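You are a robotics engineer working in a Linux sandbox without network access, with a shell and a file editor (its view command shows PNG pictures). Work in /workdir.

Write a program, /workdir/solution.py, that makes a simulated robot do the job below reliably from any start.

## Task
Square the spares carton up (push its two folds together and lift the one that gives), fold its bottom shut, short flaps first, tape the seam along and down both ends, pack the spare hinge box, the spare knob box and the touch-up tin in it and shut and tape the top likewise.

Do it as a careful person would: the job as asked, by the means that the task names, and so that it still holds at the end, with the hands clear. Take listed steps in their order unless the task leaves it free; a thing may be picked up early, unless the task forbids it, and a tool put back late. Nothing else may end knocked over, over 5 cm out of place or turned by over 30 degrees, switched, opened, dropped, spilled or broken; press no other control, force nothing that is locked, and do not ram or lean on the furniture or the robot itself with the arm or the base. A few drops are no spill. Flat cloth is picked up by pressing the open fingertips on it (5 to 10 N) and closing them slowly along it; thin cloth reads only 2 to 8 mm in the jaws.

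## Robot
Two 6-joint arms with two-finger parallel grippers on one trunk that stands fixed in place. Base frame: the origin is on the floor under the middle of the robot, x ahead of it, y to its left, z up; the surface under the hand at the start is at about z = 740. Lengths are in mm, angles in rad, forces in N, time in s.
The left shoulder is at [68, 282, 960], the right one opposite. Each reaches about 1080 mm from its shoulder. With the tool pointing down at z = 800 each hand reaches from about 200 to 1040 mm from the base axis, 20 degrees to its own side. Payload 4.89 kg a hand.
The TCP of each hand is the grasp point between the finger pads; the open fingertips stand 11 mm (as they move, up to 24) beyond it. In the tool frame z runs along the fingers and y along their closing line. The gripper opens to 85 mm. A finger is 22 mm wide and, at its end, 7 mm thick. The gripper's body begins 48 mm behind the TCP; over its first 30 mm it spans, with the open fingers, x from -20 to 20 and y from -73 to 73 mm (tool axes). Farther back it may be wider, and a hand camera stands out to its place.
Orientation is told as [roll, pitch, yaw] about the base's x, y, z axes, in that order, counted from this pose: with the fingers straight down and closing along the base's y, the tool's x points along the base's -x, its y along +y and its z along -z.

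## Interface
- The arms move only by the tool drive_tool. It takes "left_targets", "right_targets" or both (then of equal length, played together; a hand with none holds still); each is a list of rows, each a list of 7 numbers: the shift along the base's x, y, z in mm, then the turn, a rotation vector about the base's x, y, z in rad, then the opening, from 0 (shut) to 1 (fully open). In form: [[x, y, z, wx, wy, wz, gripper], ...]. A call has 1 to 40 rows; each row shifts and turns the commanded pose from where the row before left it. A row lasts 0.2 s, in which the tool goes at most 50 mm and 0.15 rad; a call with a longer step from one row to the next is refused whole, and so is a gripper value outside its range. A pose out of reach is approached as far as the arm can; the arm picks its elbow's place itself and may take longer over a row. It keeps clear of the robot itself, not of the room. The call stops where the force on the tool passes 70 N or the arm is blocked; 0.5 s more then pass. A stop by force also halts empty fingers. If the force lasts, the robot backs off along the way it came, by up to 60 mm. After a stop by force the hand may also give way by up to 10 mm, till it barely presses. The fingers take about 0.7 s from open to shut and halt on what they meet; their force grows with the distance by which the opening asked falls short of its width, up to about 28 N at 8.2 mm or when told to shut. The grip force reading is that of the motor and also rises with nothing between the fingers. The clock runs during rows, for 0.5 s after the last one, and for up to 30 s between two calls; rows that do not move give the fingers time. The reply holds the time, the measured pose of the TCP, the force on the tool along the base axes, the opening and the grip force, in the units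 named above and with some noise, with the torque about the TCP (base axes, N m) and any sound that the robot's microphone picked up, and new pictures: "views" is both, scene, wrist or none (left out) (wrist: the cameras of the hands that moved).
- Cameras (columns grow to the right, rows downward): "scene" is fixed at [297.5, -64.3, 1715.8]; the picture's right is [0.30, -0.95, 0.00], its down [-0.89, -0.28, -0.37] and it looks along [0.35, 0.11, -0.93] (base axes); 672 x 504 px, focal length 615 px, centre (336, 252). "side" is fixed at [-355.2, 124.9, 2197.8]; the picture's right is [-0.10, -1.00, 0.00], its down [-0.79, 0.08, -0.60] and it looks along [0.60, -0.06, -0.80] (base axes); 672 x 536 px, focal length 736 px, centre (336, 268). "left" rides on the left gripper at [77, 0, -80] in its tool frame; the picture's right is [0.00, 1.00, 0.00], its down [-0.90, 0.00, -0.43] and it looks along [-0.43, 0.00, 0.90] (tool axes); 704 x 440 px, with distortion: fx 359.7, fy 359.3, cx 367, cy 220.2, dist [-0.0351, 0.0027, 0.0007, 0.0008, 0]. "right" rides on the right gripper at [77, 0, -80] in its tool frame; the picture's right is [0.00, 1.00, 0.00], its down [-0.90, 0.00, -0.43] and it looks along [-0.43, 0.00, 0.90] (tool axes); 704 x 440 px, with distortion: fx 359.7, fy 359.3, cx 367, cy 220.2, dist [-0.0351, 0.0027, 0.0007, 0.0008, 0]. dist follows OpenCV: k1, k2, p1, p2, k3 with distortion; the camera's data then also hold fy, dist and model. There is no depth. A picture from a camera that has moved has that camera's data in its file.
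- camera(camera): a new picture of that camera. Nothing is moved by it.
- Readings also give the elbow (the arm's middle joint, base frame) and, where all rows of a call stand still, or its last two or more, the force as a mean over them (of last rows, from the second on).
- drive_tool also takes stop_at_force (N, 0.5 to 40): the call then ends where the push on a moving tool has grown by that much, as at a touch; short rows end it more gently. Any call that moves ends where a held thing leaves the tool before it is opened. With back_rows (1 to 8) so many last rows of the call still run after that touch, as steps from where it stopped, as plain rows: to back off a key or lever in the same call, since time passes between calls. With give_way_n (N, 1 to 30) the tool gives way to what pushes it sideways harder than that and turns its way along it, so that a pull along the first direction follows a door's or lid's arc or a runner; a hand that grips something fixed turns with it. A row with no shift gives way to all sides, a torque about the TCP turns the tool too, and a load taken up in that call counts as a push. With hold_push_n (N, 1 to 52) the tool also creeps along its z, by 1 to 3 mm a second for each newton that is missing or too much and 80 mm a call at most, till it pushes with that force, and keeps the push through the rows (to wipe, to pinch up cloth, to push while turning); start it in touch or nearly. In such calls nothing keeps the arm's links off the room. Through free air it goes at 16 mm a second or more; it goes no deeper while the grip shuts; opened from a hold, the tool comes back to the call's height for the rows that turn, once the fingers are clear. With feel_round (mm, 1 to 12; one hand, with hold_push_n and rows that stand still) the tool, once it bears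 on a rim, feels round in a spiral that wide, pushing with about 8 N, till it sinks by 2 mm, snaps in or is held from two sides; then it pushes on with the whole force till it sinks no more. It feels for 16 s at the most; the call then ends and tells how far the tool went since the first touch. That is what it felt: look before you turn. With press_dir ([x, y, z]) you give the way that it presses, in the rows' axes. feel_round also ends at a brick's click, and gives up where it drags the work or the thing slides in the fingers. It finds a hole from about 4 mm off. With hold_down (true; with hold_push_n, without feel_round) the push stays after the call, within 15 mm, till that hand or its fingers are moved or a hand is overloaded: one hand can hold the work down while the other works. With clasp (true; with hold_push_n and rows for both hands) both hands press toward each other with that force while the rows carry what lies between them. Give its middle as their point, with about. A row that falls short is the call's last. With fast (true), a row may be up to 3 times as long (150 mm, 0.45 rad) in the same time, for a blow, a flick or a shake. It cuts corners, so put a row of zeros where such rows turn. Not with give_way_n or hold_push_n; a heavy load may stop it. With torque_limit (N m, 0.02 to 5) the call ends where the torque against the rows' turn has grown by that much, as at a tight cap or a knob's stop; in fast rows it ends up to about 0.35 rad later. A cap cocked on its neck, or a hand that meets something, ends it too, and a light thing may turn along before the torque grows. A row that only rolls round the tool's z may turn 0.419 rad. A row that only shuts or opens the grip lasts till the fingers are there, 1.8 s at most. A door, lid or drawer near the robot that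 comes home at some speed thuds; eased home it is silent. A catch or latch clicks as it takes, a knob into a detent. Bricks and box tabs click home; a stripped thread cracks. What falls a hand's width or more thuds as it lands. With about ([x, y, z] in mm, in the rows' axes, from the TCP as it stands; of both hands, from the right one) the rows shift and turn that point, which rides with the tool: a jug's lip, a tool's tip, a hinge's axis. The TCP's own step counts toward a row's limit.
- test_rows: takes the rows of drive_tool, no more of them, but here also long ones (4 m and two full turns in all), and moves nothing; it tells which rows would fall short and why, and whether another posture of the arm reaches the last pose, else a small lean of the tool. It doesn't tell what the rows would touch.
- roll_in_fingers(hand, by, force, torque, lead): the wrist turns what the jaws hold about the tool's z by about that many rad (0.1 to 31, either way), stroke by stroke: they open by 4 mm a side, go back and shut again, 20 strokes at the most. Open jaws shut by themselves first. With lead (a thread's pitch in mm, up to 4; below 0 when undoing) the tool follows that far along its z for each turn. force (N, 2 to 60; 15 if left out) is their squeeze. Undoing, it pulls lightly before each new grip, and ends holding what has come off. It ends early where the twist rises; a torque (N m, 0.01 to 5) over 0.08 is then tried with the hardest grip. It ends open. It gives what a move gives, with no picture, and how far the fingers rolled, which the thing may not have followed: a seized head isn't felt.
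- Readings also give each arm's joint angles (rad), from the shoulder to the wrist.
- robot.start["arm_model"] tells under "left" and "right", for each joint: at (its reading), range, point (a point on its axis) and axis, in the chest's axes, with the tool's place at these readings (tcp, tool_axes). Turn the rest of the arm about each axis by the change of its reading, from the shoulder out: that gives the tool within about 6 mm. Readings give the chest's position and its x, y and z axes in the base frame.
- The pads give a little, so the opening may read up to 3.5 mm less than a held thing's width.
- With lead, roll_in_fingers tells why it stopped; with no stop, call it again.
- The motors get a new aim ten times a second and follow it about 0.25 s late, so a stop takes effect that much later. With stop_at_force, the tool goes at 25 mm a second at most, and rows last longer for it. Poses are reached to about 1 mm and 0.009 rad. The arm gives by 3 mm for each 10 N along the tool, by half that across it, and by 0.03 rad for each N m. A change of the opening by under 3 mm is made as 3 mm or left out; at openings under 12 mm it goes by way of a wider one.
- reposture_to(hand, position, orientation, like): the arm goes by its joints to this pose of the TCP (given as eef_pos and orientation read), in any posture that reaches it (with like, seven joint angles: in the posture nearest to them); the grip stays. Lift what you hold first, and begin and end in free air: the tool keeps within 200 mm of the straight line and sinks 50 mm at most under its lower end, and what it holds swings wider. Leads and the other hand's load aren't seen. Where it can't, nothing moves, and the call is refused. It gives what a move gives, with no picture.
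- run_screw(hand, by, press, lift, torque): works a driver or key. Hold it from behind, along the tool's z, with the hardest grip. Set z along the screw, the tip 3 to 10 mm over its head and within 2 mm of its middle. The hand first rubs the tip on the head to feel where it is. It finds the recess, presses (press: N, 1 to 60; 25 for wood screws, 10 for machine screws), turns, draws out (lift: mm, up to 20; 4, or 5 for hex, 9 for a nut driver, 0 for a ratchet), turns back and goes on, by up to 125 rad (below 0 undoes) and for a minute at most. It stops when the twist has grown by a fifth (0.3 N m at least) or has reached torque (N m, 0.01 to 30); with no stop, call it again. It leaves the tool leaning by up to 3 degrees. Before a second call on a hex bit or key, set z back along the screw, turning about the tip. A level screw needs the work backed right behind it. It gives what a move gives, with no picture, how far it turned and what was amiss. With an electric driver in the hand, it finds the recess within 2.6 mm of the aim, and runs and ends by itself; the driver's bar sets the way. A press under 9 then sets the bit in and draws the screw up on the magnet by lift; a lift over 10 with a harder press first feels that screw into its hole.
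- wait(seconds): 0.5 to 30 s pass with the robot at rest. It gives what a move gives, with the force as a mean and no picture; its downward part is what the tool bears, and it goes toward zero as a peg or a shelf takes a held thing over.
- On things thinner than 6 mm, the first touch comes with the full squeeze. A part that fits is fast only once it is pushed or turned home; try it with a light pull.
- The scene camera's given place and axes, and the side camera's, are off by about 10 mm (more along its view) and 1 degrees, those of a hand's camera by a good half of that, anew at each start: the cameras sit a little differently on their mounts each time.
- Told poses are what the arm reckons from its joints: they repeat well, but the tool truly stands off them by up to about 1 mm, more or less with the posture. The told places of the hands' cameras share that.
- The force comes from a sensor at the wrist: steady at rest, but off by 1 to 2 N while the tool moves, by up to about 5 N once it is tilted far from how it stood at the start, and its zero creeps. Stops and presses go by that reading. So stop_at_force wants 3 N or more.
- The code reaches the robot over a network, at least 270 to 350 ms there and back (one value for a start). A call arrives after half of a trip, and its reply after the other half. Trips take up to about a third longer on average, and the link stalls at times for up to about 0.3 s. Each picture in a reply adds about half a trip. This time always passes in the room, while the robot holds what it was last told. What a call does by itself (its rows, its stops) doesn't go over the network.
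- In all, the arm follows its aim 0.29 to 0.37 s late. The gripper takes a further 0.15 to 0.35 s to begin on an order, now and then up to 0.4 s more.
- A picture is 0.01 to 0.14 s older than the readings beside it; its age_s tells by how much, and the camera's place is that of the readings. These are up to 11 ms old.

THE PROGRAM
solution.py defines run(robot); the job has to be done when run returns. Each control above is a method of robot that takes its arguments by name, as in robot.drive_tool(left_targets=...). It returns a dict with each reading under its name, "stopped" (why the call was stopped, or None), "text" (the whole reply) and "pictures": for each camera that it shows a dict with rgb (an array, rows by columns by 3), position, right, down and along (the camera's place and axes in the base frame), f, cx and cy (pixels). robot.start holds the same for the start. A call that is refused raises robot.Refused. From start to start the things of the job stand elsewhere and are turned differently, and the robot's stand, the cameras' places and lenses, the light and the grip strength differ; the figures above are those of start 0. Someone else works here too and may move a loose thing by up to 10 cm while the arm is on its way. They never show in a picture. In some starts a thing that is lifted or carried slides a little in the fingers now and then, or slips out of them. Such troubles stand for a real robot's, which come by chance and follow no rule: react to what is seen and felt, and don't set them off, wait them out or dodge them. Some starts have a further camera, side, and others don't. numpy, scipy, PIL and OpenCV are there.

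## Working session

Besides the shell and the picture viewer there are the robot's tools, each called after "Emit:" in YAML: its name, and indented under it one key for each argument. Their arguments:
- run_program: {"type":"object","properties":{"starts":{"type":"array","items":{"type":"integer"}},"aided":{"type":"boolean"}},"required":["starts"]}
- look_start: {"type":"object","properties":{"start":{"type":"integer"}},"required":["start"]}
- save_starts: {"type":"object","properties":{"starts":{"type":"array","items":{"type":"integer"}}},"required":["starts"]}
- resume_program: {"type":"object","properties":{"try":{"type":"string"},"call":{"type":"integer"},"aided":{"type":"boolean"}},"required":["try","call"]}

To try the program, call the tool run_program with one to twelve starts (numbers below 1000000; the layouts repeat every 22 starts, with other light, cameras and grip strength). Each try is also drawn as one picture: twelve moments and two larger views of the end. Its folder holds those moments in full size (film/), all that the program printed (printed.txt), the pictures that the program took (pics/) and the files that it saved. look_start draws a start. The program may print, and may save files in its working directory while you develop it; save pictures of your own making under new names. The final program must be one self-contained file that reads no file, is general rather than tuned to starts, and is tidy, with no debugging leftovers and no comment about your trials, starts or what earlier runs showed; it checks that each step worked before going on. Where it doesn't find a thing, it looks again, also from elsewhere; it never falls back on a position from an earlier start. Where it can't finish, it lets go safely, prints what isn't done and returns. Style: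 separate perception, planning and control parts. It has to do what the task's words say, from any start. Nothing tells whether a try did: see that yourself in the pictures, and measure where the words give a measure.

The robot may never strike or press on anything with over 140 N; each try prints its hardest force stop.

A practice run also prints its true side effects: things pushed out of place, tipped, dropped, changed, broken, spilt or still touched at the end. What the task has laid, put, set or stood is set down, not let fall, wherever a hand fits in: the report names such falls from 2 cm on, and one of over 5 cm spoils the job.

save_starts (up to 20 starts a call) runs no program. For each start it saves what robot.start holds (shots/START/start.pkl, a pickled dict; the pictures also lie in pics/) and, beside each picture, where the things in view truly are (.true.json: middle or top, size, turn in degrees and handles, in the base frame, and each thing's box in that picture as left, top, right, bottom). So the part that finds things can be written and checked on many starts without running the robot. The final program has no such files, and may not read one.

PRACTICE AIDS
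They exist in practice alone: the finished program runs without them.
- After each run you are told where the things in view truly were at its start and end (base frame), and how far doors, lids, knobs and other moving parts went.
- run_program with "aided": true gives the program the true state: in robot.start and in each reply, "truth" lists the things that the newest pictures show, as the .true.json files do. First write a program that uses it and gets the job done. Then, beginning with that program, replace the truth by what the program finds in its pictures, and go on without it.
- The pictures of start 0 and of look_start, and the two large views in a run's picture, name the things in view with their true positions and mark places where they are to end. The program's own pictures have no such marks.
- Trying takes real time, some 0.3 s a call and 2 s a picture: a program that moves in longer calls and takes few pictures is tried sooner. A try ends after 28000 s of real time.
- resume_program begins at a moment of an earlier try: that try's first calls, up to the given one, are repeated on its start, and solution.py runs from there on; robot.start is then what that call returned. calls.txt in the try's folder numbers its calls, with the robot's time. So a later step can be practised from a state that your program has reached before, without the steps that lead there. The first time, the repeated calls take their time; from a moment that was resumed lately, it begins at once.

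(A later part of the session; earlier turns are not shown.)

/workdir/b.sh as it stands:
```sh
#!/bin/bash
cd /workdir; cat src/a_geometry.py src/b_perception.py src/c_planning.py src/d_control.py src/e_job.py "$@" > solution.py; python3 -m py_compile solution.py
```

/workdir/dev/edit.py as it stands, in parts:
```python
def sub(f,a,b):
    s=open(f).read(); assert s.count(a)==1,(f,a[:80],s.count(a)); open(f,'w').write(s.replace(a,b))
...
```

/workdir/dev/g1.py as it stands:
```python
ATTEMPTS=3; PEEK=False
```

```bash
cd /workdir; cat src/d_control.py
```

```text
# ======================================================================================
# Control: moving the arms
# ======================================================================================

class Slipped(Trouble):
    """A held thing left the fingers."""


class Arms:
    """Drives the hands through absolute poses and keeps the newest readings."""

    def __init__(self, robot):
        self.robot, self.reply = robot, robot.start
        self.aim = {hand: self.pose(hand) for hand in HANDS}
        self.blocks = {}  # what travel keeps clear of, by name
        self.loads = {}  # hand -> spheres round what it holds
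        self.released_at = None  # where the last held thing left a hand
        self.heard = ""

    def pose(self, hand):
        R = Rotation.from_euler("xyz", self.reply[hand + "_orientation"]).as_matrix() @ TOOL_DOWN
        return Pose(np.array(self.reply[hand + "_eef_pos"], float), R, min(1.0, max(0.0, self.width(hand) / 85)))

    def width(self, hand):
        return float(self.reply[hand + "_width"])

    def force(self, hand):
        return np.array(self.reply[hand + "_contact_force"], float)

    def holds(self, hand):
        """Whether something keeps the fingers from closing as far as they are told to."""
        return self.width(hand) > max(10.0, 85 * self.aim[hand].g + 1.5)

    def unload(self, hand):
        pose = self.pose(hand)
        self.released_at = pose.p + pose.R @ self.loads.pop(hand)[:, :3].mean(axis=0)

    def forget_aims(self, hands=HANDS):
        for hand in hands:
            self.aim[hand] = self.pose(hand).opened(self.aim[hand].g)

    def _steps(self, path, step, twist):
        """The path cut into steps that are short enough for one row each."""
        now, steps = {hand: self.aim[hand] for hand in path[0]}, []
        for poses in path:
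            shifts = {hand: pose.p - now[hand].p for hand, pose in poses.items()}
            turns = {hand: turn_between(now[hand].R, pose.R) for hand, pose in poses.items()}
            count = max(1, *(math.ceil(np.linalg.norm(v) / step) for v in shifts.values()),
                        *(math.ceil(np.linalg.norm(v) / twist) for v in turns.values()))
            for k in range(1, count + 1):
                steps.append({hand: Pose(now[hand].p + shifts[hand] * k / count,
                                         turn_by(turns[hand] * k / count) @ now[hand].R,
                                         now[hand].g if pose.g is None else pose.g) for hand, pose in poses.items()})
            now = steps[-1]
        return steps

    def _drive(self, steps, options):
        targets = {}
        for hand in steps[0]:
            poses = [self.aim[hand]] + [poses[hand] for poses in steps]
            targets[hand + "_targets"] = [
                [round(float(v), 6) for v in (*(b.p - a.p), *turn_between(a.R, b.R), b.g)]
                for a, b in zip(poses, poses[1:])]
        self.reply = self.robot.drive_tool(**targets, **options)
        self.heard += str(self.reply.get("heard") or "")
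        self.aim.update(steps[-1])
        return self.reply["stopped"]

    def move(self, path, step=45.0, twist=0.14, settle=0, touch=None):
        """Goes in straight lines through one or more sets of poses {hand: pose}.

        settle adds rows at rest, over which the force is averaged. With touch, the move ends
        where the push has grown by that much; the result tells whether it did.
        """
        steps = self._steps(path if isinstance(path, list) else [path], step, twist)
        steps += [steps[-1]] * settle
        options = {} if touch is None else {"stop_at_force": touch}
        while steps:
            stopped = self._drive(steps[:40], options)
            if stopped:
                self.forget_aims()
            for hand in list(self.loads):
                if not self.holds(hand) or (stopped and "left the tool" in stopped and f"({hand} hand)" in stopped):
                    self.unload(hand)
                    raise Slipped("a held thing left the fingers")
            if not stopped:
                steps = steps[40:]
                continue
            if "as much as was asked" in stopped:
                return True
            if "left the tool" not in stopped:
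                raise Trouble(stopped)
            reached = np.argmin([sum(np.linalg.norm(pose.p - self.aim[hand].p) for hand, pose in poses.items())
                                 for poses in steps[:40]])
            steps = self._steps(steps[reached:], step, twist)
        for hand in HANDS:
            if np.linalg.norm(self.pose(hand).p - self.aim[hand].p) > 25:
                self.forget_aims([hand])
                raise Trouble(f"the {hand} hand fell short")
        return False

    def shift(self, hand, by, **how):
        return self.move({hand: self.aim[hand].moved(by)}, **how)

    def grip(self, hand, g):
        self.move({hand: self.aim[hand].opened(g)}, settle=1)

    def travel(self, goal):
        """Goes through free air to the poses, round the known blocks."""
        openings = {hand: max(self.aim[hand].g, goal.get(hand, self.aim[hand]).g or 0.0) for hand in HANDS}
        path = plan_travel(self.aim, goal, openings, self.blocks.values(), self.loads)
        self.move(path, step=30.0 if self.loads else 45.0, settle=2)
        self.forget_aims(goal)

    def carry(self, hand, *goals):
        """Takes a held thing through the hand's poses, by low and level ways where there are any."""
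        for goal in goals:
            path = plan_carry(hand, self.aim, goal.opened(None), self.blocks.values(), self.loads)
            if path:
                self.move(path, step=30.0, settle=2 * (goal is goals[-1]))
            else:
                trace("no level way", self)
                self.travel({hand: goal.opened(None)})

    def lower(self, hand, pose, early):
        """Lowers a held thing until it lands near the hand's pose, or up to so many mm sooner; tells whether it did.

        A thing that has slid in the fingers lands early.
        """
        if self.move({hand: pose.moved(Z * early).opened(None)}, step=5, touch=6, settle=2):
            trace("met %.1f" % (self.pose(hand).p[2] - pose.p[2]), self)
            return False
        landed = self.move({hand: pose.moved(-Z * 10).opened(None)}, step=2, touch=3.5)
        trace("put %s %.1f" % (landed, self.pose(hand).p[2] - pose.p[2]), self)
        return landed

    def let_go(self, hand, g):
        self.unload(hand)
        self.grip(hand, g)

    def rest(self, *hands):
        goal = {hand: rest_pose(hand) for hand in hands or HANDS}
        if any(np.linalg.norm(pose.p - self.aim[hand].p) > 10 for hand, pose in goal.items()):
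            self.travel(goal)

    def draw_back(self):
        """Takes the empty hands out of whatever they are low over: back along the fingers, then up."""
        self.forget_aims()
        for hand in HANDS:
            pose = self.aim[hand]
            for height in (330, 260, 190):
                path = [pose.backed(20), pose.backed(20).moved(Z * (TABLE_Z + height - pose.p[2]))]
                if pose.p[2] < TABLE_Z + height and hand not in self.loads and reaches(hand, *path, margin=0.05):
                    self.move([{hand: pose} for pose in path], step=20)
                    break

    def press_down(self, hand, pose, push):
        """Goes to the pose and on downward until the hand pushes with this force; tells how deep it got."""
        free = self.force(hand)
        self.move({hand: pose}, step=8, settle=2)
        for _ in range(8):
            missing = push - (self.force(hand)[2] - free[2])
            if missing < 1:
                break
            self.shift(hand, -Z * min(0.6 * missing, 3.0), settle=2)
        return pose.p[2] - self.pose(hand).p[2]


# ======================================================================================
# Control: the carton
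# ======================================================================================

def raised(poses, height):
    return {hand: pose.moved(Z * height) for hand, pose in poses.items()}


def feel_forces(arms):
    return {hand: arms.force(hand) for hand in HANDS}


def pinch_force(arms, site, free):
    """How hard the hands push toward each other along the carton."""
    return np.mean([sign * (arms.force(hand) - free[hand]) @ site.e1 for hand, sign in ENDS])


def come_in(arms, poses):
    """The last stretch toward a thing, on which nothing should be touched."""
    if arms.move(poses, step=10, touch=6, settle=2):
        raise Trouble("a hand met something on its way in")


def flank_folds(arms, flat, right_lean=rad(1)):
    arms.travel(fold_poses(flat, 12, 40, right_lean))
    come_in(arms, fold_poses(flat, 12, 0, right_lean))


def slide_flat(arms, flat, site):
    """Takes the flat carton between the hands by its two folds and slides it to the site."""
    leans = [rad(lean) for lean in range(1, -40, -4)
             if reaches("right", *(fold_poses(flat, 12, height, rad(lean))["right"] for height in (0, 40)), margin=0.3)]
    if not leans:
        raise Trouble("the carton's far fold is out of reach")
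    flank_folds(arms, flat, leans[0])
    arms.move(fold_poses(flat, -1, 0, leans[0]), step=4, settle=1)
    trace("pinch", arms)
    arms.move([fold_poses(flat.towards(site, k / 8), -1, 0, leans[0]) for k in range(1, 9)], step=15)
    arms.move([fold_poses(site, 10, 0, leans[0]), fold_poses(site, 10, 60, leans[0])], step=10)


def square_up(arms, site):
    """Pushes the folds together and lifts the one that gives, past square so that it stays near it."""
    flank_folds(arms, site)
    free, squeeze = feel_forces(arms), 1.0
    arms.move(fold_poses(site, -squeeze), step=3, settle=2)
    for lift in range(2, 16, 2):
        if pinch_force(arms, site, free) < 24:
            squeeze += 1.2
        poses = fold_poses(site, -squeeze)
        arms.move({"left": poses["left"], "right": poses["right"].moved(Z * lift)}, step=1, settle=2)
        trace("squeeze", arms)
    if pinch_force(arms, site, free) < 4:
        arms.move(fold_poses(site, 10, 14), step=5)
        raise Trouble("the folds were not between the hands")
    arms.move([opening_poses(site, 12, 3), opening_poses(site, 20, 1)]
              + [opening_poses(site, angle) for angle in range(30, 101, 10)], step=10)
    trace("100", arms)
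    left = arms.aim["left"]
    arms.move([{"left": left.moved(-site.e1 * 25 + Z * 8)}, {"left": left.moved(-site.e1 * 100 + Z * 100)}], step=25)
    arms.move([{"right": opening_poses(site, angle)["right"]} for angle in (110, 120, 130)], step=10, touch=12)
    trace("130", arms)
    arms.move([{"right": opening_poses(site, angle, ease=np.interp(angle, [50, 130], [6, 0]))["right"]}
               for angle in range(120, 39, -10)], step=15)
    arms.shift("right", site.e1 * 40 + Z * 60)


def clasp(arms, site, form, swing):
    """Clasps the carton by its end walls, which squares it; returns how far the hands are told to go into them."""
    gaps = (15.0, 15.0 + 1.2 * form.middle / math.tan(rad(form.skew)))
    arms.travel(clasp_poses(site, form.middle, swing, gaps, 40))
    come_in(arms, clasp_poses(site, form.middle, swing, gaps))
    free = feel_forces(arms)
    arms.move(clasp_poses(site, form.middle, swing, (6, 6)), step=10)
    for depth in np.arange(2.0, 8.0):
        arms.move(clasp_poses(site, form.middle, swing, (-depth, -depth)), step=3, settle=2)
        if pinch_force(arms, site, free) > 8:
            trace("clasp %g" % depth, arms)
            return depth
    arms.move(clasp_poses(site, form.middle, swing, gaps), step=10)
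    raise Trouble("the carton was not between the hands")


def set_carton_down(arms, site, height, swing, depth):
    arms.move(clasp_poses(site, height + 8, swing, (-depth, -depth)), step=10, settle=2)
    trace("over", arms)
    landed = arms.move(clasp_poses(site, height - 12, swing, (-depth, -depth)), step=2, touch=5)
    height = arms.pose("left").p[2] - clasp_poses(site, 0, swing)["left"].p[2]
    trace("down %s %.1f" % (landed, height), arms)
    arms.move(clasp_poses(site, height, swing, (15, 15)), step=4)
    arms.move(clasp_poses(site, height, swing, (15, 15), 70), step=25)


def quarter_turn(arms, start, site, before, after):
    """Rolls the carton away from the robot onto its next face, and sets it down at the site."""
    first, last = CLASP_SWING
    depth = clasp(arms, start, before, first)
    path = []
    for angle in np.linspace(0, math.pi / 2, 10):
        clear = before.middle * math.cos(angle) + after.middle * math.sin(angle) + 14
        path.append(clasp_poses(start.towards(site, angle / (math.pi / 2)), clear, first - angle, (-depth, -depth)))
    arms.move(path, step=18, twist=0.09)
    set_carton_down(arms, site, after.middle, last, depth)


def carry_carton(arms, start, site, form):
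    """Moves the carton to another site, just clear of the table."""
    depth = clasp(arms, start, form, CARRY_SWING)
    arms.move([clasp_poses(start.towards(site, k / 6), form.middle + 8, CARRY_SWING, (-depth, -depth)) for k in range(7)],
              step=15, twist=0.07)
    set_carton_down(arms, site, form.middle, CARRY_SWING, depth)


def fold_short_flaps(arms, site, middle):
    """Bends both short flaps far in, so that they spring back only to about level."""
    arms.travel(raised(short_flap_poses(site, middle, 0, 14), 50))
    come_in(arms, short_flap_poses(site, middle, 0, 14))
    free = feel_forces(arms)
    angles = np.linspace(0, OVERBEND, 11)
    path = [short_flap_poses(site, middle, angle) for angle in angles]
    arms.move(path, step=12, settle=2, touch=16)
    trace("short", arms, True)
    reached = angles[np.argmin([np.linalg.norm(poses["left"].p - arms.aim["left"].p) for poses in path])]
    felt = min(np.linalg.norm(arms.force(hand) - free[hand]) for hand in HANDS)
    arms.move([short_flap_poses(site, middle, angle, 3) for angle in np.linspace(reached, min(reached, 50), 6)], step=15)
    arms.move(raised(arms.aim, 80))
    trace("short off", arms, True)
    if felt < 1.5:
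        raise Trouble("a short flap was not under its hand")


def fold_long_flaps(arms, site, middle):
    """Folds both long flaps at once, so that their pushes cancel."""
    arms.travel(raised(long_flap_poses(site, middle, 0, 14), 50))
    come_in(arms, long_flap_poses(site, middle, 0, 14))
    free = feel_forces(arms)
    arms.move([long_flap_poses(site, middle, angle) for angle in range(0, 91, 10)], step=8, settle=2)
    trace("long", arms, True)
    felt = max(np.linalg.norm(arms.force(hand) - free[hand]) for hand in HANDS)
    arms.move([long_flap_poses(site, middle, angle, 2) for angle in (75, 60, 45, 30)], step=15)
    arms.move(raised(arms.aim, 60))
    trace("long off", arms, True)
    if felt > 20:
        raise Trouble("the long flaps do not go down flat")


# ======================================================================================
# Control: the things to pack
# ======================================================================================

def grip_item(arms, item, place):
    """Grips an item from the hand's place over it."""
    grasp = item_grasp_pose(place, item)
    arms.move({"left": grasp.moved(Z * 40)}, step=20)
    come_in(arms, {"left": grasp})
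    arms.grip("left", (item.width - 5) / 85)
    trace("grip", arms)
    if abs(arms.width("left") - item.width + 1) > 3:
        arms.grip("left", item_opening(item))
        raise Trouble(f"the {item.name} is not between the fingers")


def put_item(arms, item, place):
    """Sets the held item down on the table and leaves the hand over it."""
    grasp = item_grasp_pose(place, item)
    arms.carry("left", grasp.moved(Z * CARRY_HEIGHT))
    if not arms.lower("left", grasp, 30):
        arms.shift("left", Z * 30, step=10)
        raise Trouble(f"the {item.name} did not come down on the table")
    arms.let_go("left", (item.width + 9) / 85)
    arms.move({"left": grasp.moved(Z * HOVER)}, step=25, settle=2)


def pack_item(arms, item, way_over, way_down):
    """Sets the held item down in the carton and leaves the hand a little over it."""
    arms.carry("left", *way_over)
    if arms.move({"left": way_down[0]}, step=5, touch=6) or not arms.lower("left", way_down[1], 30):
        arms.move([{"left": pose} for pose in (way_down[0], way_over[-1]) if pose.p[2] > arms.aim["left"].p[2]], step=20)
        raise Trouble(f"the {item.name} met something on its way into the carton")
    arms.let_go("left", (item.width + 9) / 85)
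    arms.move({"left": way_down[0]}, step=20, settle=2)


def grip_fallen(arms, hand, rescue):
    """Grips a fallen thing, and tells how high to lift it."""
    above, _, grasp = rescue.way_in
    arms.travel({hand: above})
    met = arms.move([{hand: pose} for pose in rescue.way_in[1:]], step=10, touch=8)
    if not met or np.linalg.norm(arms.pose(hand).p - grasp.p) < 8:
        arms.grip(hand, 0.0 if hand == GUN.hand else (rescue.width - 6) / 85)
        trace("rescue grip %s %.1f" % (met, rescue.width), arms)
        if abs(arms.width(hand) - rescue.width + 1) < 4:
            return max(above.p[2] - grasp.p[2] - 25, CARRY_HEIGHT)
        arms.grip(hand, grasp.g)
    arms.move([{hand: pose} for pose in rescue.way_in[1::-1] if pose.p[2] > arms.aim[hand].p[2]], step=15)
    raise Trouble("a fallen thing is not between the fingers")


def put_fallen(arms, hand, release):
    arms.carry(hand, release.moved(Z * 70))
    if not arms.lower(hand, release, 55):
        raise Trouble("a fallen thing did not come down on the table")
    arms.let_go(hand, release.g)
    arms.move({hand: arms.aim[hand].backed(BACK_OFF + 15)}, step=10)
    arms.draw_back()


def put_anywhere(arms, hand):
    """Lowers a held thing onto whatever is under it, and lets go."""
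    arms.shift(hand, Z * (TABLE_Z + 20 - arms.aim[hand].p[2]), step=5, touch=4)
    arms.let_go(hand, min(1.0, (arms.width(hand) + 14) / 85))
    arms.draw_back()


# ======================================================================================
# Control: the tape gun
# ======================================================================================

def grip_handle(arms, grasp):
    """Grips the tape gun from the hand's place over it."""
    come_in(arms, [{"right": grasp.backed(45)}, {"right": grasp}])
    arms.grip("right", 0.0)
    trace("gun", arms)
    if abs(arms.width("right") - HANDLE_WIDTH) > 4:
        arms.grip("right", GUN_OPENING)
        raise Trouble("the tape gun's handle is not between the fingers")


def leave_handle(arms):
    arms.grip("right", GUN_OPENING)
    arms.move({"right": arms.aim["right"].backed(90)}, step=20)


def drag_gun(arms, gun):
    """Slides the tape gun, held by the end of its handle, to within reach of the working grip; tells where to."""
    site = gun_rest(gun, 20)
    arms.move({"right": gun_drag_pose(site)}, step=8, twist=0.05, settle=1)
    leave_handle(arms)
    return site


def put_gun(arms, gun):
    grasp = gun_grasp_pose(gun)
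    arms.carry("right", grasp.moved(Z * GUN_CARRY))
    if not arms.lower("right", grasp, GUN_CARRY - 5):
        arms.shift("right", Z * 40, step=10)
        raise Trouble("the tape gun did not come down on the table")
    arms.unload("right")
    leave_handle(arms)


ROLLING_PUSH = 5.8


class Roller:
    """Keeps the tape gun's roller pressed on the carton, station by station."""

    def __init__(self, arms, site, free):
        self.arms, self.site = arms, site
        self.free = free  # the force readings in free air at the last and at the first tilt
        self.offset = np.zeros(2)  # what the felt forces have added to the stations' places
        self.station = None

    def go(self, station):
        self.station = station
        pose = taping_pose(self.site, *(station.place + self.offset), station.tilt)
        self.arms.move({"right": pose}, step=5, twist=0.07, settle=2)

    def force(self):
        """The carton's force on the roller, along the carton and upward."""
        share = (self.station.tilt - TILT_LAST) / (TILT_FIRST - TILT_LAST)
        return ((self.arms.force("right") - self.free[0] * (1 - share) - self.free[1] * share) @ self.site.R)[[0, 2]]

    def push(self):
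        return float(self.force() @ self.station.normal)

    def press(self, push):
        """Moves in or out at the present station until the roller pushes with about this force; on an edge, only out."""
        normal = self.station.normal
        on_edge = abs(normal[0] * normal[1]) > 0.1
        for _ in range(18):
            excess = self.push() - push
            if normal[0] < -0.5 and self.force()[1] > 5 + push * normal[1]:  # still hangs on the top's edge
                self.offset = self.offset + (-3, 0)
            elif on_edge and excess < 1.5:
                return
            else:
                self.offset = self.offset + normal * np.clip(0.8 * excess, -2.5, 3.0)
                if abs(excess) < 1.5:
                    return
            self.go(self.station)
            if self.offset @ normal < -32:
                break
        if self.push() < 2.5 and not on_edge:
            raise Trouble("the tape gun's roller does not meet the carton")

    def roll(self, stations, push=ROLLING_PUSH):
        """Rolls through the stations; a stretch on which the push was lost is gone over again."""
        for station in stations:
            before = self.station
            self.go(station)
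            lost = self.push() < 3 and station.normal @ before.normal > 0.99
            note_roll(self)
            self.press(push)
            if lost:
                self.go(before)
                self.go(station)


def start_tape(roller, leg):
    """Presses the tape's end on the wall and rolls upward, harder each time, until the tape is heard to unwind."""
    for push in (6.5, 7.5, 8.5):
        roller.arms.heard = ""
        roller.go(leg[0])
        roller.press(push)
        roller.roll(leg[1:], push)
        if "rip" in roller.arms.heard:
            return
    raise Trouble("the tape does not stick")


def cut_tape(roller, station):
    """Rolls back to where the blade reaches the wall, and tips the gun onto it until the tape is heard to part."""
    roller.go(station)
    roller.arms.heard = ""
    for tilt in np.arange(TILT_LAST + 3, 16, 3):
        roller.go(roller.station._replace(tilt=tilt))
        note_roll(roller)
        if "snap" in roller.arms.heard:
            break
        if roller.push() > 8:
            roller.press(6.0)
    trace("cut %g %s" % (roller.station.tilt, roller.arms.heard), roller.arms)


def tape_seam(arms, site, middle, staging):
    """Lays one strip from the right end wall over the seam and down the left one, and cuts it."""
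    top = middle + HALF_SHUT
    first, second, corner, leg = seam_stations(top)
    arms.travel({"left": seam_hold_pose(site, middle, 85)})
    sunk = arms.press_down("left", seam_hold_pose(site, middle, -6), 17)
    trace("seam held %.1f" % sunk, arms, True)
    if abs(sunk) > 10:
        raise Trouble("the flaps are not under the left hand")
    arms.carry("right", staging[0])
    free = []
    for pose in staging[1:]:
        arms.travel({"right": pose})
        free.append(arms.force("right"))
    come_in(arms, {"right": taping_pose(site, first[0].place[0] + 33, first[0].place[1], TILT_FIRST)})
    roller = Roller(arms, site, free)
    try:
        roller.offset[:] = 12, -3
        start_tape(roller, first[:4])
        roller.roll(first[4:])
        trace("top", arms, True)
        arms.shift("left", Z * 30, step=10)
        arms.move({"left": side_hold_pose(site, middle, 30)}, step=20, twist=0.1, settle=2)
        arms.press_down("left", side_hold_pose(site, middle), 14)
        trace("side held", arms, True)
        roller.offset[0] = 0
        roller.roll(second)
        level = roller.offset[1] + ROLLING_PUSH  # the gun gives by about 1 mm for each newton
        roller.roll(corner)
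        roller.offset[1] = level
        roller.roll(leg)
        cut_tape(roller, leg[-1]._replace(place=leg[-1].place + (0, 16)))
    finally:
        if roller.station and "right" in arms.loads:
            along, height = roller.station.place + roller.station.normal * 25
            arms.move([{"right": taping_pose(site, along, z, roller.station.tilt)} for z in (height + 5, top + 70)], step=15)
    arms.move({"left": side_hold_pose(site, middle, 30).backed(60)}, step=15)
```

```bash
cd /workdir; cat src/x_dev.py; cat dev/final.py; nproc; free -g
```

```text
np.set_printoptions(precision=1,suppress=True,linewidth=200)
import pickle,time,base64,traceback
TRUTH={}; JOB=[None]; LOG=[]; STATE=None; FIRST=0; LAST=99; OUT=[]; SAVE=True; NCALL=[0]; PEEK=False
def say(*a):
    OUT.append(' '.join(str(x) for x in a))
def note(rep):
    for t in rep.get('truth') or []: TRUTH[t['name']]=t
    return rep.get('truth') or []
def cur_site():
    return JOB[0].scout.places.get(CARTON) if JOB[0] else None
def flaps(ts):
    o=[]
    for t in sorted(ts,key=lambda t:t['name']):
        if 'now' in t and 'carton' in t['name']:
            k=''.join(w[0] for w in t['name'].replace('spares carton','').split())
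            if k not in('bw','rw') and abs(t['now'])>1.5: o.append(k+'=%.0f'%t['now'])
    return ' '.join(o)
def trace(tag,arms,truth=False):
    s=cur_site(); R=s.R if s else np.eye(3); x=''
    if truth and PEEK: x=flaps(note(arms.robot.camera(camera='scene')))
    say(' ',tag,'#%d'%NCALL[0],*[f"|{h[0]} F{arms.force(h)@R} w{arms.width(h):.1f}" for h in HANDS],x)
def note_roll(r): say('    roll',r.station.place,'%.0f'%r.station.tilt,r.offset,r.force(),'#%d'%NCALL[0],HEARD[0]); HEARD[0]=''
HEARD=['']
def trace_tape(name,d): say('    tape',name,(np.nan_to_num(d).max(axis=0)*100).astype(int) if d else None)
TN={'tape gun':'red tape gun','carton':'spares carton'}
def trace_table(s): say('table',s.site.origin[:2],'%.1f s%.2f'%(deg(s.site.yaw),s.score))
def trace_seen(tag,thing,s):
    t=TRUTH.get(TN.get(thing.name,thing.name)); x=''
    if t and s: tr=Site(t['centre'],rad(t['yaw'])); x='err %s %.1f z%.0f t%s'%(tr.local(s.site.origin)[:2],deg(wrap(s.site.yaw-tr.yaw)) if thing is not TIN else 0,t['centre'][2]-740,t['tilt'])
    if s: say(' ',tag,thing.name,s.site.origin[:2],'%.0f s%.2f'%(deg(s.site.yaw),s.score),x)
    if LOG: LOG[-1]['tag']=tag+' '+thing.name
def trace_body(tag,thing,pose,score):
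    t=[t for t in LASTTRUTH if t['name']==TN.get(thing.name,thing.name)] or [TRUTH.get(TN.get(thing.name,thing.name))]; t=t[0]; tb=JOB[0].scout.table
    x='err %s truetilt %s yaw %s'%(pose.p-t['centre'],t['tilt'],t['yaw']) if t else ''
    say(' ',tag,thing.name,'#%d'%NCALL[0],'table',tb.local(pose.p),'up',np.round(pose.R[2],2).tolist(),'yaw%.0f foot%.0f s%.2f'%(deg(site_under(pose).yaw),foot_height(thing,pose),score),x)
    if LOG: LOG[-1].update(tag=tag+' '+thing.name,pose=(pose.p,pose.R),boards=[tuple(b) for b in JOB[0].scout.boards_but(thing)])
def trace_rescue(thing,pose,flat,r):
    tb=JOB[0].scout.table
    if not r: return say('  no rescue; flat',flat)
    g=pose.inverse().then(r.way_in[-1]); rest=r.release.then(g.inverse())
    say('  rescue',thing.name,'grip',g.p,'z',np.round(g.R[:,2],2).tolist(),'lean%.0f w%.0f'%(deg(angle_between(r.way_in[-1].R[:,2],-Z)),r.width),'to',tb.local(rest.p),'up',np.round(rest.R[2],2).tolist(),'lean%.0f'%deg(angle_between(r.release.R[:,2],-Z)))
FORMS={v:k for k,v in list(globals().items()) if isinstance(v,Form)}
def trace_carton(views,forms,near,form,s):
    t=TRUTH.get('spares carton'); x=''
    if t: x='true %s y%.1f t%s '%(s.site.local(t['centre']),deg(wrap(rad(t['yaw'])-s.site.yaw,math.pi)),t['tilt'])+flaps(LASTTRUTH)
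    say('  carton',FORMS.get(form,'tube%d'%form.skew),'#%d'%NCALL[0],near.local(s.site.origin)[:2],'%.1f s%.2f'%(deg(wrap(s.site.yaw-near.yaw)),s.score),x)
    for e in LOG[-len(views):]: e.update(tag='carton',near=(near.origin,near.yaw),forms=[tuple(f) for f in forms],form=tuple(form),site=(s.site.origin,s.site.yaw))
LASTTRUTH=[]
class Spy:
    def __init__(s,robot): s.r=robot; s.start=robot.start; s.Refused=robot.Refused
    def drive_tool(s,**k):
        NCALL[0]+=1; r=s.r.drive_tool(**k)
        if r['stopped'] and 'as much as' not in r['stopped']: say('    STOP #%d'%NCALL[0],r['stopped'][:160],np.array(r['left_eef_pos']),np.array(r['right_eef_pos']),r['left_width'],r['right_width'],'t%.0f'%r['time_s'])
        h=str(r.get('heard') or ''); HEARD[0]+=h and h+' '
        if h.replace('rip','').replace('snap','').strip(', '): say('    HEARD #%d'%NCALL[0],h)
        return r
    def camera(s,camera):
        NCALL[0]+=1; r=s.r.camera(camera=camera); LASTTRUTH[:]=note(r); p=dict(r['pictures'][camera]); p['png']=cv2.imencode('.png',np.asarray(p.pop('rgb'))[:,:,::-1])[1]
        LOG.append(dict(tag='',n=NCALL[0],cam=camera,pic=p,truth=list(LASTTRUTH),error=JOB[0].scout.eyes.errors.get(camera,np.zeros(6)))); return r
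def pack_site(s): return s and (s.origin[:2].tolist(),s.yaw)
def get_state(j):
    sc=j.scout; return dict(n=NCALL[0],err={k:v.tolist() for k,v in sc.eyes.errors.items()},table=pack_site(sc.table),A=pack_site(j.turning_site),B=pack_site(j.taping_site),places={t.name:pack_site(s) for t,s in sc.places.items()},home=pack_site(j.gun_home),left=pack_site(j.gun_left_at),opened=j.carton_opened,packed=[t.name for t in sc.packed],form=FORMS.get(sc.carton_form),lost={t.name:p if p is None else list(p) for t,p in sc.lost.items()},g={h:j.arms.aim[h].g for h in HANDS})
def set_state(j,d):
    sc=j.scout; U=lambda v:v and Site(*v); NCALL[0]=d['n']; sc.eyes.errors={k:np.array(v) for k,v in d['err'].items()}; sc.set_table(U(d['table'])); j.turning_site,j.taping_site=U(d['A']),U(d['B'])
    for t in (*ITEMS,GUN,CARTON):
        if t.name in d['places']: sc.note(t,U(d['places'][t.name]))
    if d.get('form'): sc.carton_form=globals()[d['form']]; sc.carton_forms=(sc.carton_form,); j.arms.blocks[CARTON]=carton_block(sc.places[CARTON],sc.carton_form)
    for t in (*ITEMS,GUN):
        if t.name in d.get('packed',()): sc.note_packed(t)
        if t.name in d.get('lost',()): sc.lost[t]=d['lost'][t.name] and np.array(d['lost'][t.name])
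    j.gun_home,j.gun_left_at,j.carton_opened=U(d['home']),U(d['left']),d['opened']
def run(robot):
    note(robot.start); t0=time.time(); job=JOB[0]=Job(Spy(robot)); states={}; global print; P=print
    def print(*a): say('!!',*a); P(*a,'#%d'%NCALL[0])
    if STATE: set_state(job,STATE)
    steps=list(job.steps())
    try:
        for index,(name,step) in enumerate(steps):
            if not FIRST<=index<=LAST: continue
            if index: states[index]=get_state(job)
            say('STEP',index,name,'#%d t%.0f real%.0f'%(NCALL[0],job.arms.reply['time_s'],time.time()-t0))
            if not job.attempt(name,step): P('GAVE UP at',index,name); break
            if index==0:
                say('errors',job.scout.eyes.errors['left']*(1,1,1,1e3,1e3,1e3),job.scout.eyes.errors['right']*(1,1,1,1e3,1e3,1e3))
                t=TRUTH.get('red tape gun'); say('table',job.scout.table.origin[:2],'%.1f'%deg(job.scout.table.yaw),t and job.scout.table.local(t['centre']),'A',job.turning_site.origin[:2],'%.0f'%deg(job.turning_site.yaw),'B',job.taping_site.origin[:2],'%.0f'%deg(job.taping_site.yaw))
        else: P('DONE')
    except Exception: P(traceback.format_exc()[-900:])
    finally:
        print=P; P('calls',NCALL[0],'real %.0f'%(time.time()-t0)); open('out.txt','w').write('\n'.join(OUT)+'\n'); pickle.dump(LOG,open('log.pkl','wb')); pickle.dump(states,open('states.pkl','wb'))
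import re
s=''.join(open(f'/workdir/src/{n}.py').read() for n in 'a_geometry b_perception c_planning d_control e_job'.split())
s=''.join(l for l in s.splitlines(True) if not re.match(r'\s*(trace\w*|note_roll)\(',l))
s=s.replace('site, score = sighting = ','site, score = ')
s=re.sub(r'\n+(# ={80,}\n#.*\n# ={80,}\n)',lambda m:'\n\n\n'+m.group(1),s).replace('import Rotation\n\n\n#','import Rotation\n\n#')
open('/workdir/solution.py','w').write(s.rstrip()+'\n'); compile(s,'s','exec')
2
               total        used        free      shared  buff/cache   available
Mem:               3           0           3           0           0           3
Swap:              0           0           0
```

```bash
cd /workdir; cp -r src src_ctx7; echo "PEEK=False" > dev/g1.py; ./b.sh src/x_dev.py dev/g1.py; grep -n "def bare_stretches" -A32 src/b_perception.py
```

```text
350:def bare_stretches(views, site, middle):
351-    """The names of the parts of the seam that show no tape: it is deeper in colour than card, or gleams white."""
352-    top, end, bare = middle + HALF_SHUT, LENGTH / 2 + BOARD, []
353-    parts = {"the right end": ((end, 0, top - 10), (end, 0, top - 48), X, 8),
354-             "the top": ((end - 5, 0, top), (5 - end, 0, top), Z, 24),
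355-             "the left end": ((-end, 0, top - 10), (-end, 0, top - 48), -X, 8)}
356-    for name, part in parts.items():
357-        edge, depths = line("warm", *part), []
358-        for view in views:
359-            if (site.local(view.position) - edge.points[0]) @ edge.outward[0] > 0:
360-                points = site.world(edge.points[:, None] + np.outer([-12, -7, 7, 12, -42, -36, 36, 42], Y))
361-                warmth = view.sample(view.tint("warm"), points)
362-                depths.append(np.abs(warmth[:, :4] - warmth[:, 4:].mean(axis=1, keepdims=True)).mean(axis=1))
363-        trace_tape(name, depths)
364-        if not depths or (np.nan_to_num(depths).max(axis=0) < 0.05).any():
365-            bare.append(name)
366-    return bare
367-
368-
369-# ======================================================================================
370-# Perception: finding things in any pose by their colours
371-# ======================================================================================
372-
373-class Patch(NamedTuple):
374-    """Evenly spread points on the part of a thing that has one tint, and their normals, from the thing's middle."""
375-    tint: str
376-    points: np.ndarray
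377-    normals: np.ndarray
378-
379-
380-def _spread(low, high, step):
381-    return np.linspace(low, high, 2 * max(1, round((high - low) / step)) + 1)[1::2]
382-
```

```bash
cd /workdir; grep -h "tape the\|STEP 7\|STEP 14" runs/042_*/out.txt runs/043*/out.txt runs/04[01]*/out.txt | cut -c1-170
```

```text
STEP 7 tape its bottom #142 t439 real625
    tape the right end [36 36 35 35 35 35 35 34]
    tape the top [41 42 43 43 42 42 43 43 43 46 46 46 47 46 45 46 44 40 31 28 27 28 26 20]
    tape the left end [31 34 33 33 32 32 32 32]
STEP 14 tape its top #391 t1117 real1477
    tape the right end [41 37 36 35 33 34 34 33]
    tape the top [50 46 45 47 49 46 42 43 43 45 46 45 46 46 45 45 46 46 46 30 26 15 21 22]
    tape the left end [34 34 34 33 33 33 31 32]
STEP 7 tape its bottom #134 t423 real570
STEP 7 tape its bottom #142 t415 real584
    tape the right end [36 37 36 35 36 35 34 35]
    tape the top [51 45 41 38 40 40 42 42 42 43 44 45 45 45 44 43 42 43 41 41 43 44 46 40]
    tape the left end [26 28 26 26 25 24 25 11]
STEP 14 tape its top #375 t1035 real1382
    tape the right end [39 34 34 34 34 34 33 33]
    tape the top [54 45 41 38 39 40 40 40 42 42 43 45 45 45 45 42 41 40 37 34 28 25 25 22]
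    tape the left end [32 32 30  3  0  0  0  2]
    tape the right end [36 34 35 35 35 33 33 32]
    tape the top [53 45 41 38 38 40 40 41 42 44 44 46 45 45 44 44 41 40 38 32 27 25 24 22]
    tape the left end [32 32 30  3  0  0  0  1]
STEP 7 tape its bottom #143 t450 real604
    tape the right end [41 40 39 39 39 39 39 39]
    tape the top [48 46 46 46 47 46 42 41 42 45 46 45 44 44 43 45 44 45 45 46 46 45 44 45]
    tape the left end [30 29 27 29 27 28 30 30]
STEP 14 tape its top #382 t1102 real1438
    tape the right end [39 39 38 37 37 36 36 35]
    tape the top [47 46 46 46 48 43 42 43 43 43 43 43 42 43 43 43 45 49 46 45 44 39 35 25]
    tape the left end [30 28 30 28 27 27 28 27]
STEP 14 tape its top #382 t1102 real0
    tape the right end [6 5 6 5 5 6 5 6]
    tape the top [24  3  4  4  7 15 13 13 13 27 31 25 29 23 11 12 10 12 10 10  5  3  2  6]
    tape the left end [1 1 2 2 2 0 2 2]
    tape the right end [42 42 41 41 40 39 40 39]
    tape the top [47 46 46 48 49 47 46 47 47 47 46 46 45 46 45 46 47 48 48 48 46 42 37 25]
    tape the left end [28 26 28 25 23 26 24 28]
STEP 7 tape its bottom #141 t410 real482
STEP 7 tape its bottom #143 t428 real510
    tape the right end [34 32 32 30 31 32 30 31]
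    tape the top [52 38 38 36 41 42 43 44 41 36 29 24 19 15 13 12 12 13 18 21 29 40 41 37]
    tape the left end [35 33 33 32 32 31 33 33]
STEP 14 tape its top #377 t1060 real1352
    tape the right end [34 33 31 33 31 30 29 29]
    tape the top [50 41 41 41 43 44 44 43 43 41 42 41 44 43 43 43 44 44 43 43 42 43 44 31]
    tape the left end [35 36 35 34 34 34 34 34]
```

```bash
cd /workdir; python3 - <<'E'
exec(open('dev/edit.py').read())
sub(P,"""        if not depths or (np.nan_to_num(depths).max(axis=0) < 0.05).any():
            bare.append(name)""","""        depth = np.nan_to_num(depths or [[0.0]]).max(axis=0)
        if depth.min() < 0.05 or np.median(depth) < 0.13:
            bare.append(name)""")
E
./b.sh src/x_dev.py dev/g1.py; cat dev/edit.py
```

```text
def sub(f,a,b):
    s=open(f).read(); assert s.count(a)==1,(f,a[:80],s.count(a)); open(f,'w').write(s.replace(a,b))
def between(f,a,z,b):
    s=open(f).read(); assert s.count(a)==1,(f,a,s.count(a)); i=s.index(a); j=s.index(z,i+1) if z else len(s); open(f,'w').write(s[:i]+b+s[j:])
G,P,C,J,B,XD=['/workdir/src/'+n+'.py' for n in ('a_geometry','c_planning','d_control','e_job','b_perception','x_dev')]Traceback (most recent call last):
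  File "<stdin>", line 2, in <module>
  File "<string>", line 2, in sub
AssertionError: ('/workdir/src/c_planning.py', '        if not depths or (np.nan_to_num(depths).max(axis=0) < 0.05).any():\n     ', 0)
```

```bash
cd /workdir; python3 - <<'E'
exec(open('dev/edit.py').read())
sub(B,"""        if not depths or (np.nan_to_num(depths).max(axis=0) < 0.05).any():
            bare.append(name)""","""        depth = np.nan_to_num(depths or [[0.0]]).max(axis=0)
        if depth.min() < 0.05 or np.median(depth) < 0.13:
            bare.append(name)""")
E
./b.sh src/x_dev.py dev/g1.py
```

```text
(no output)
```

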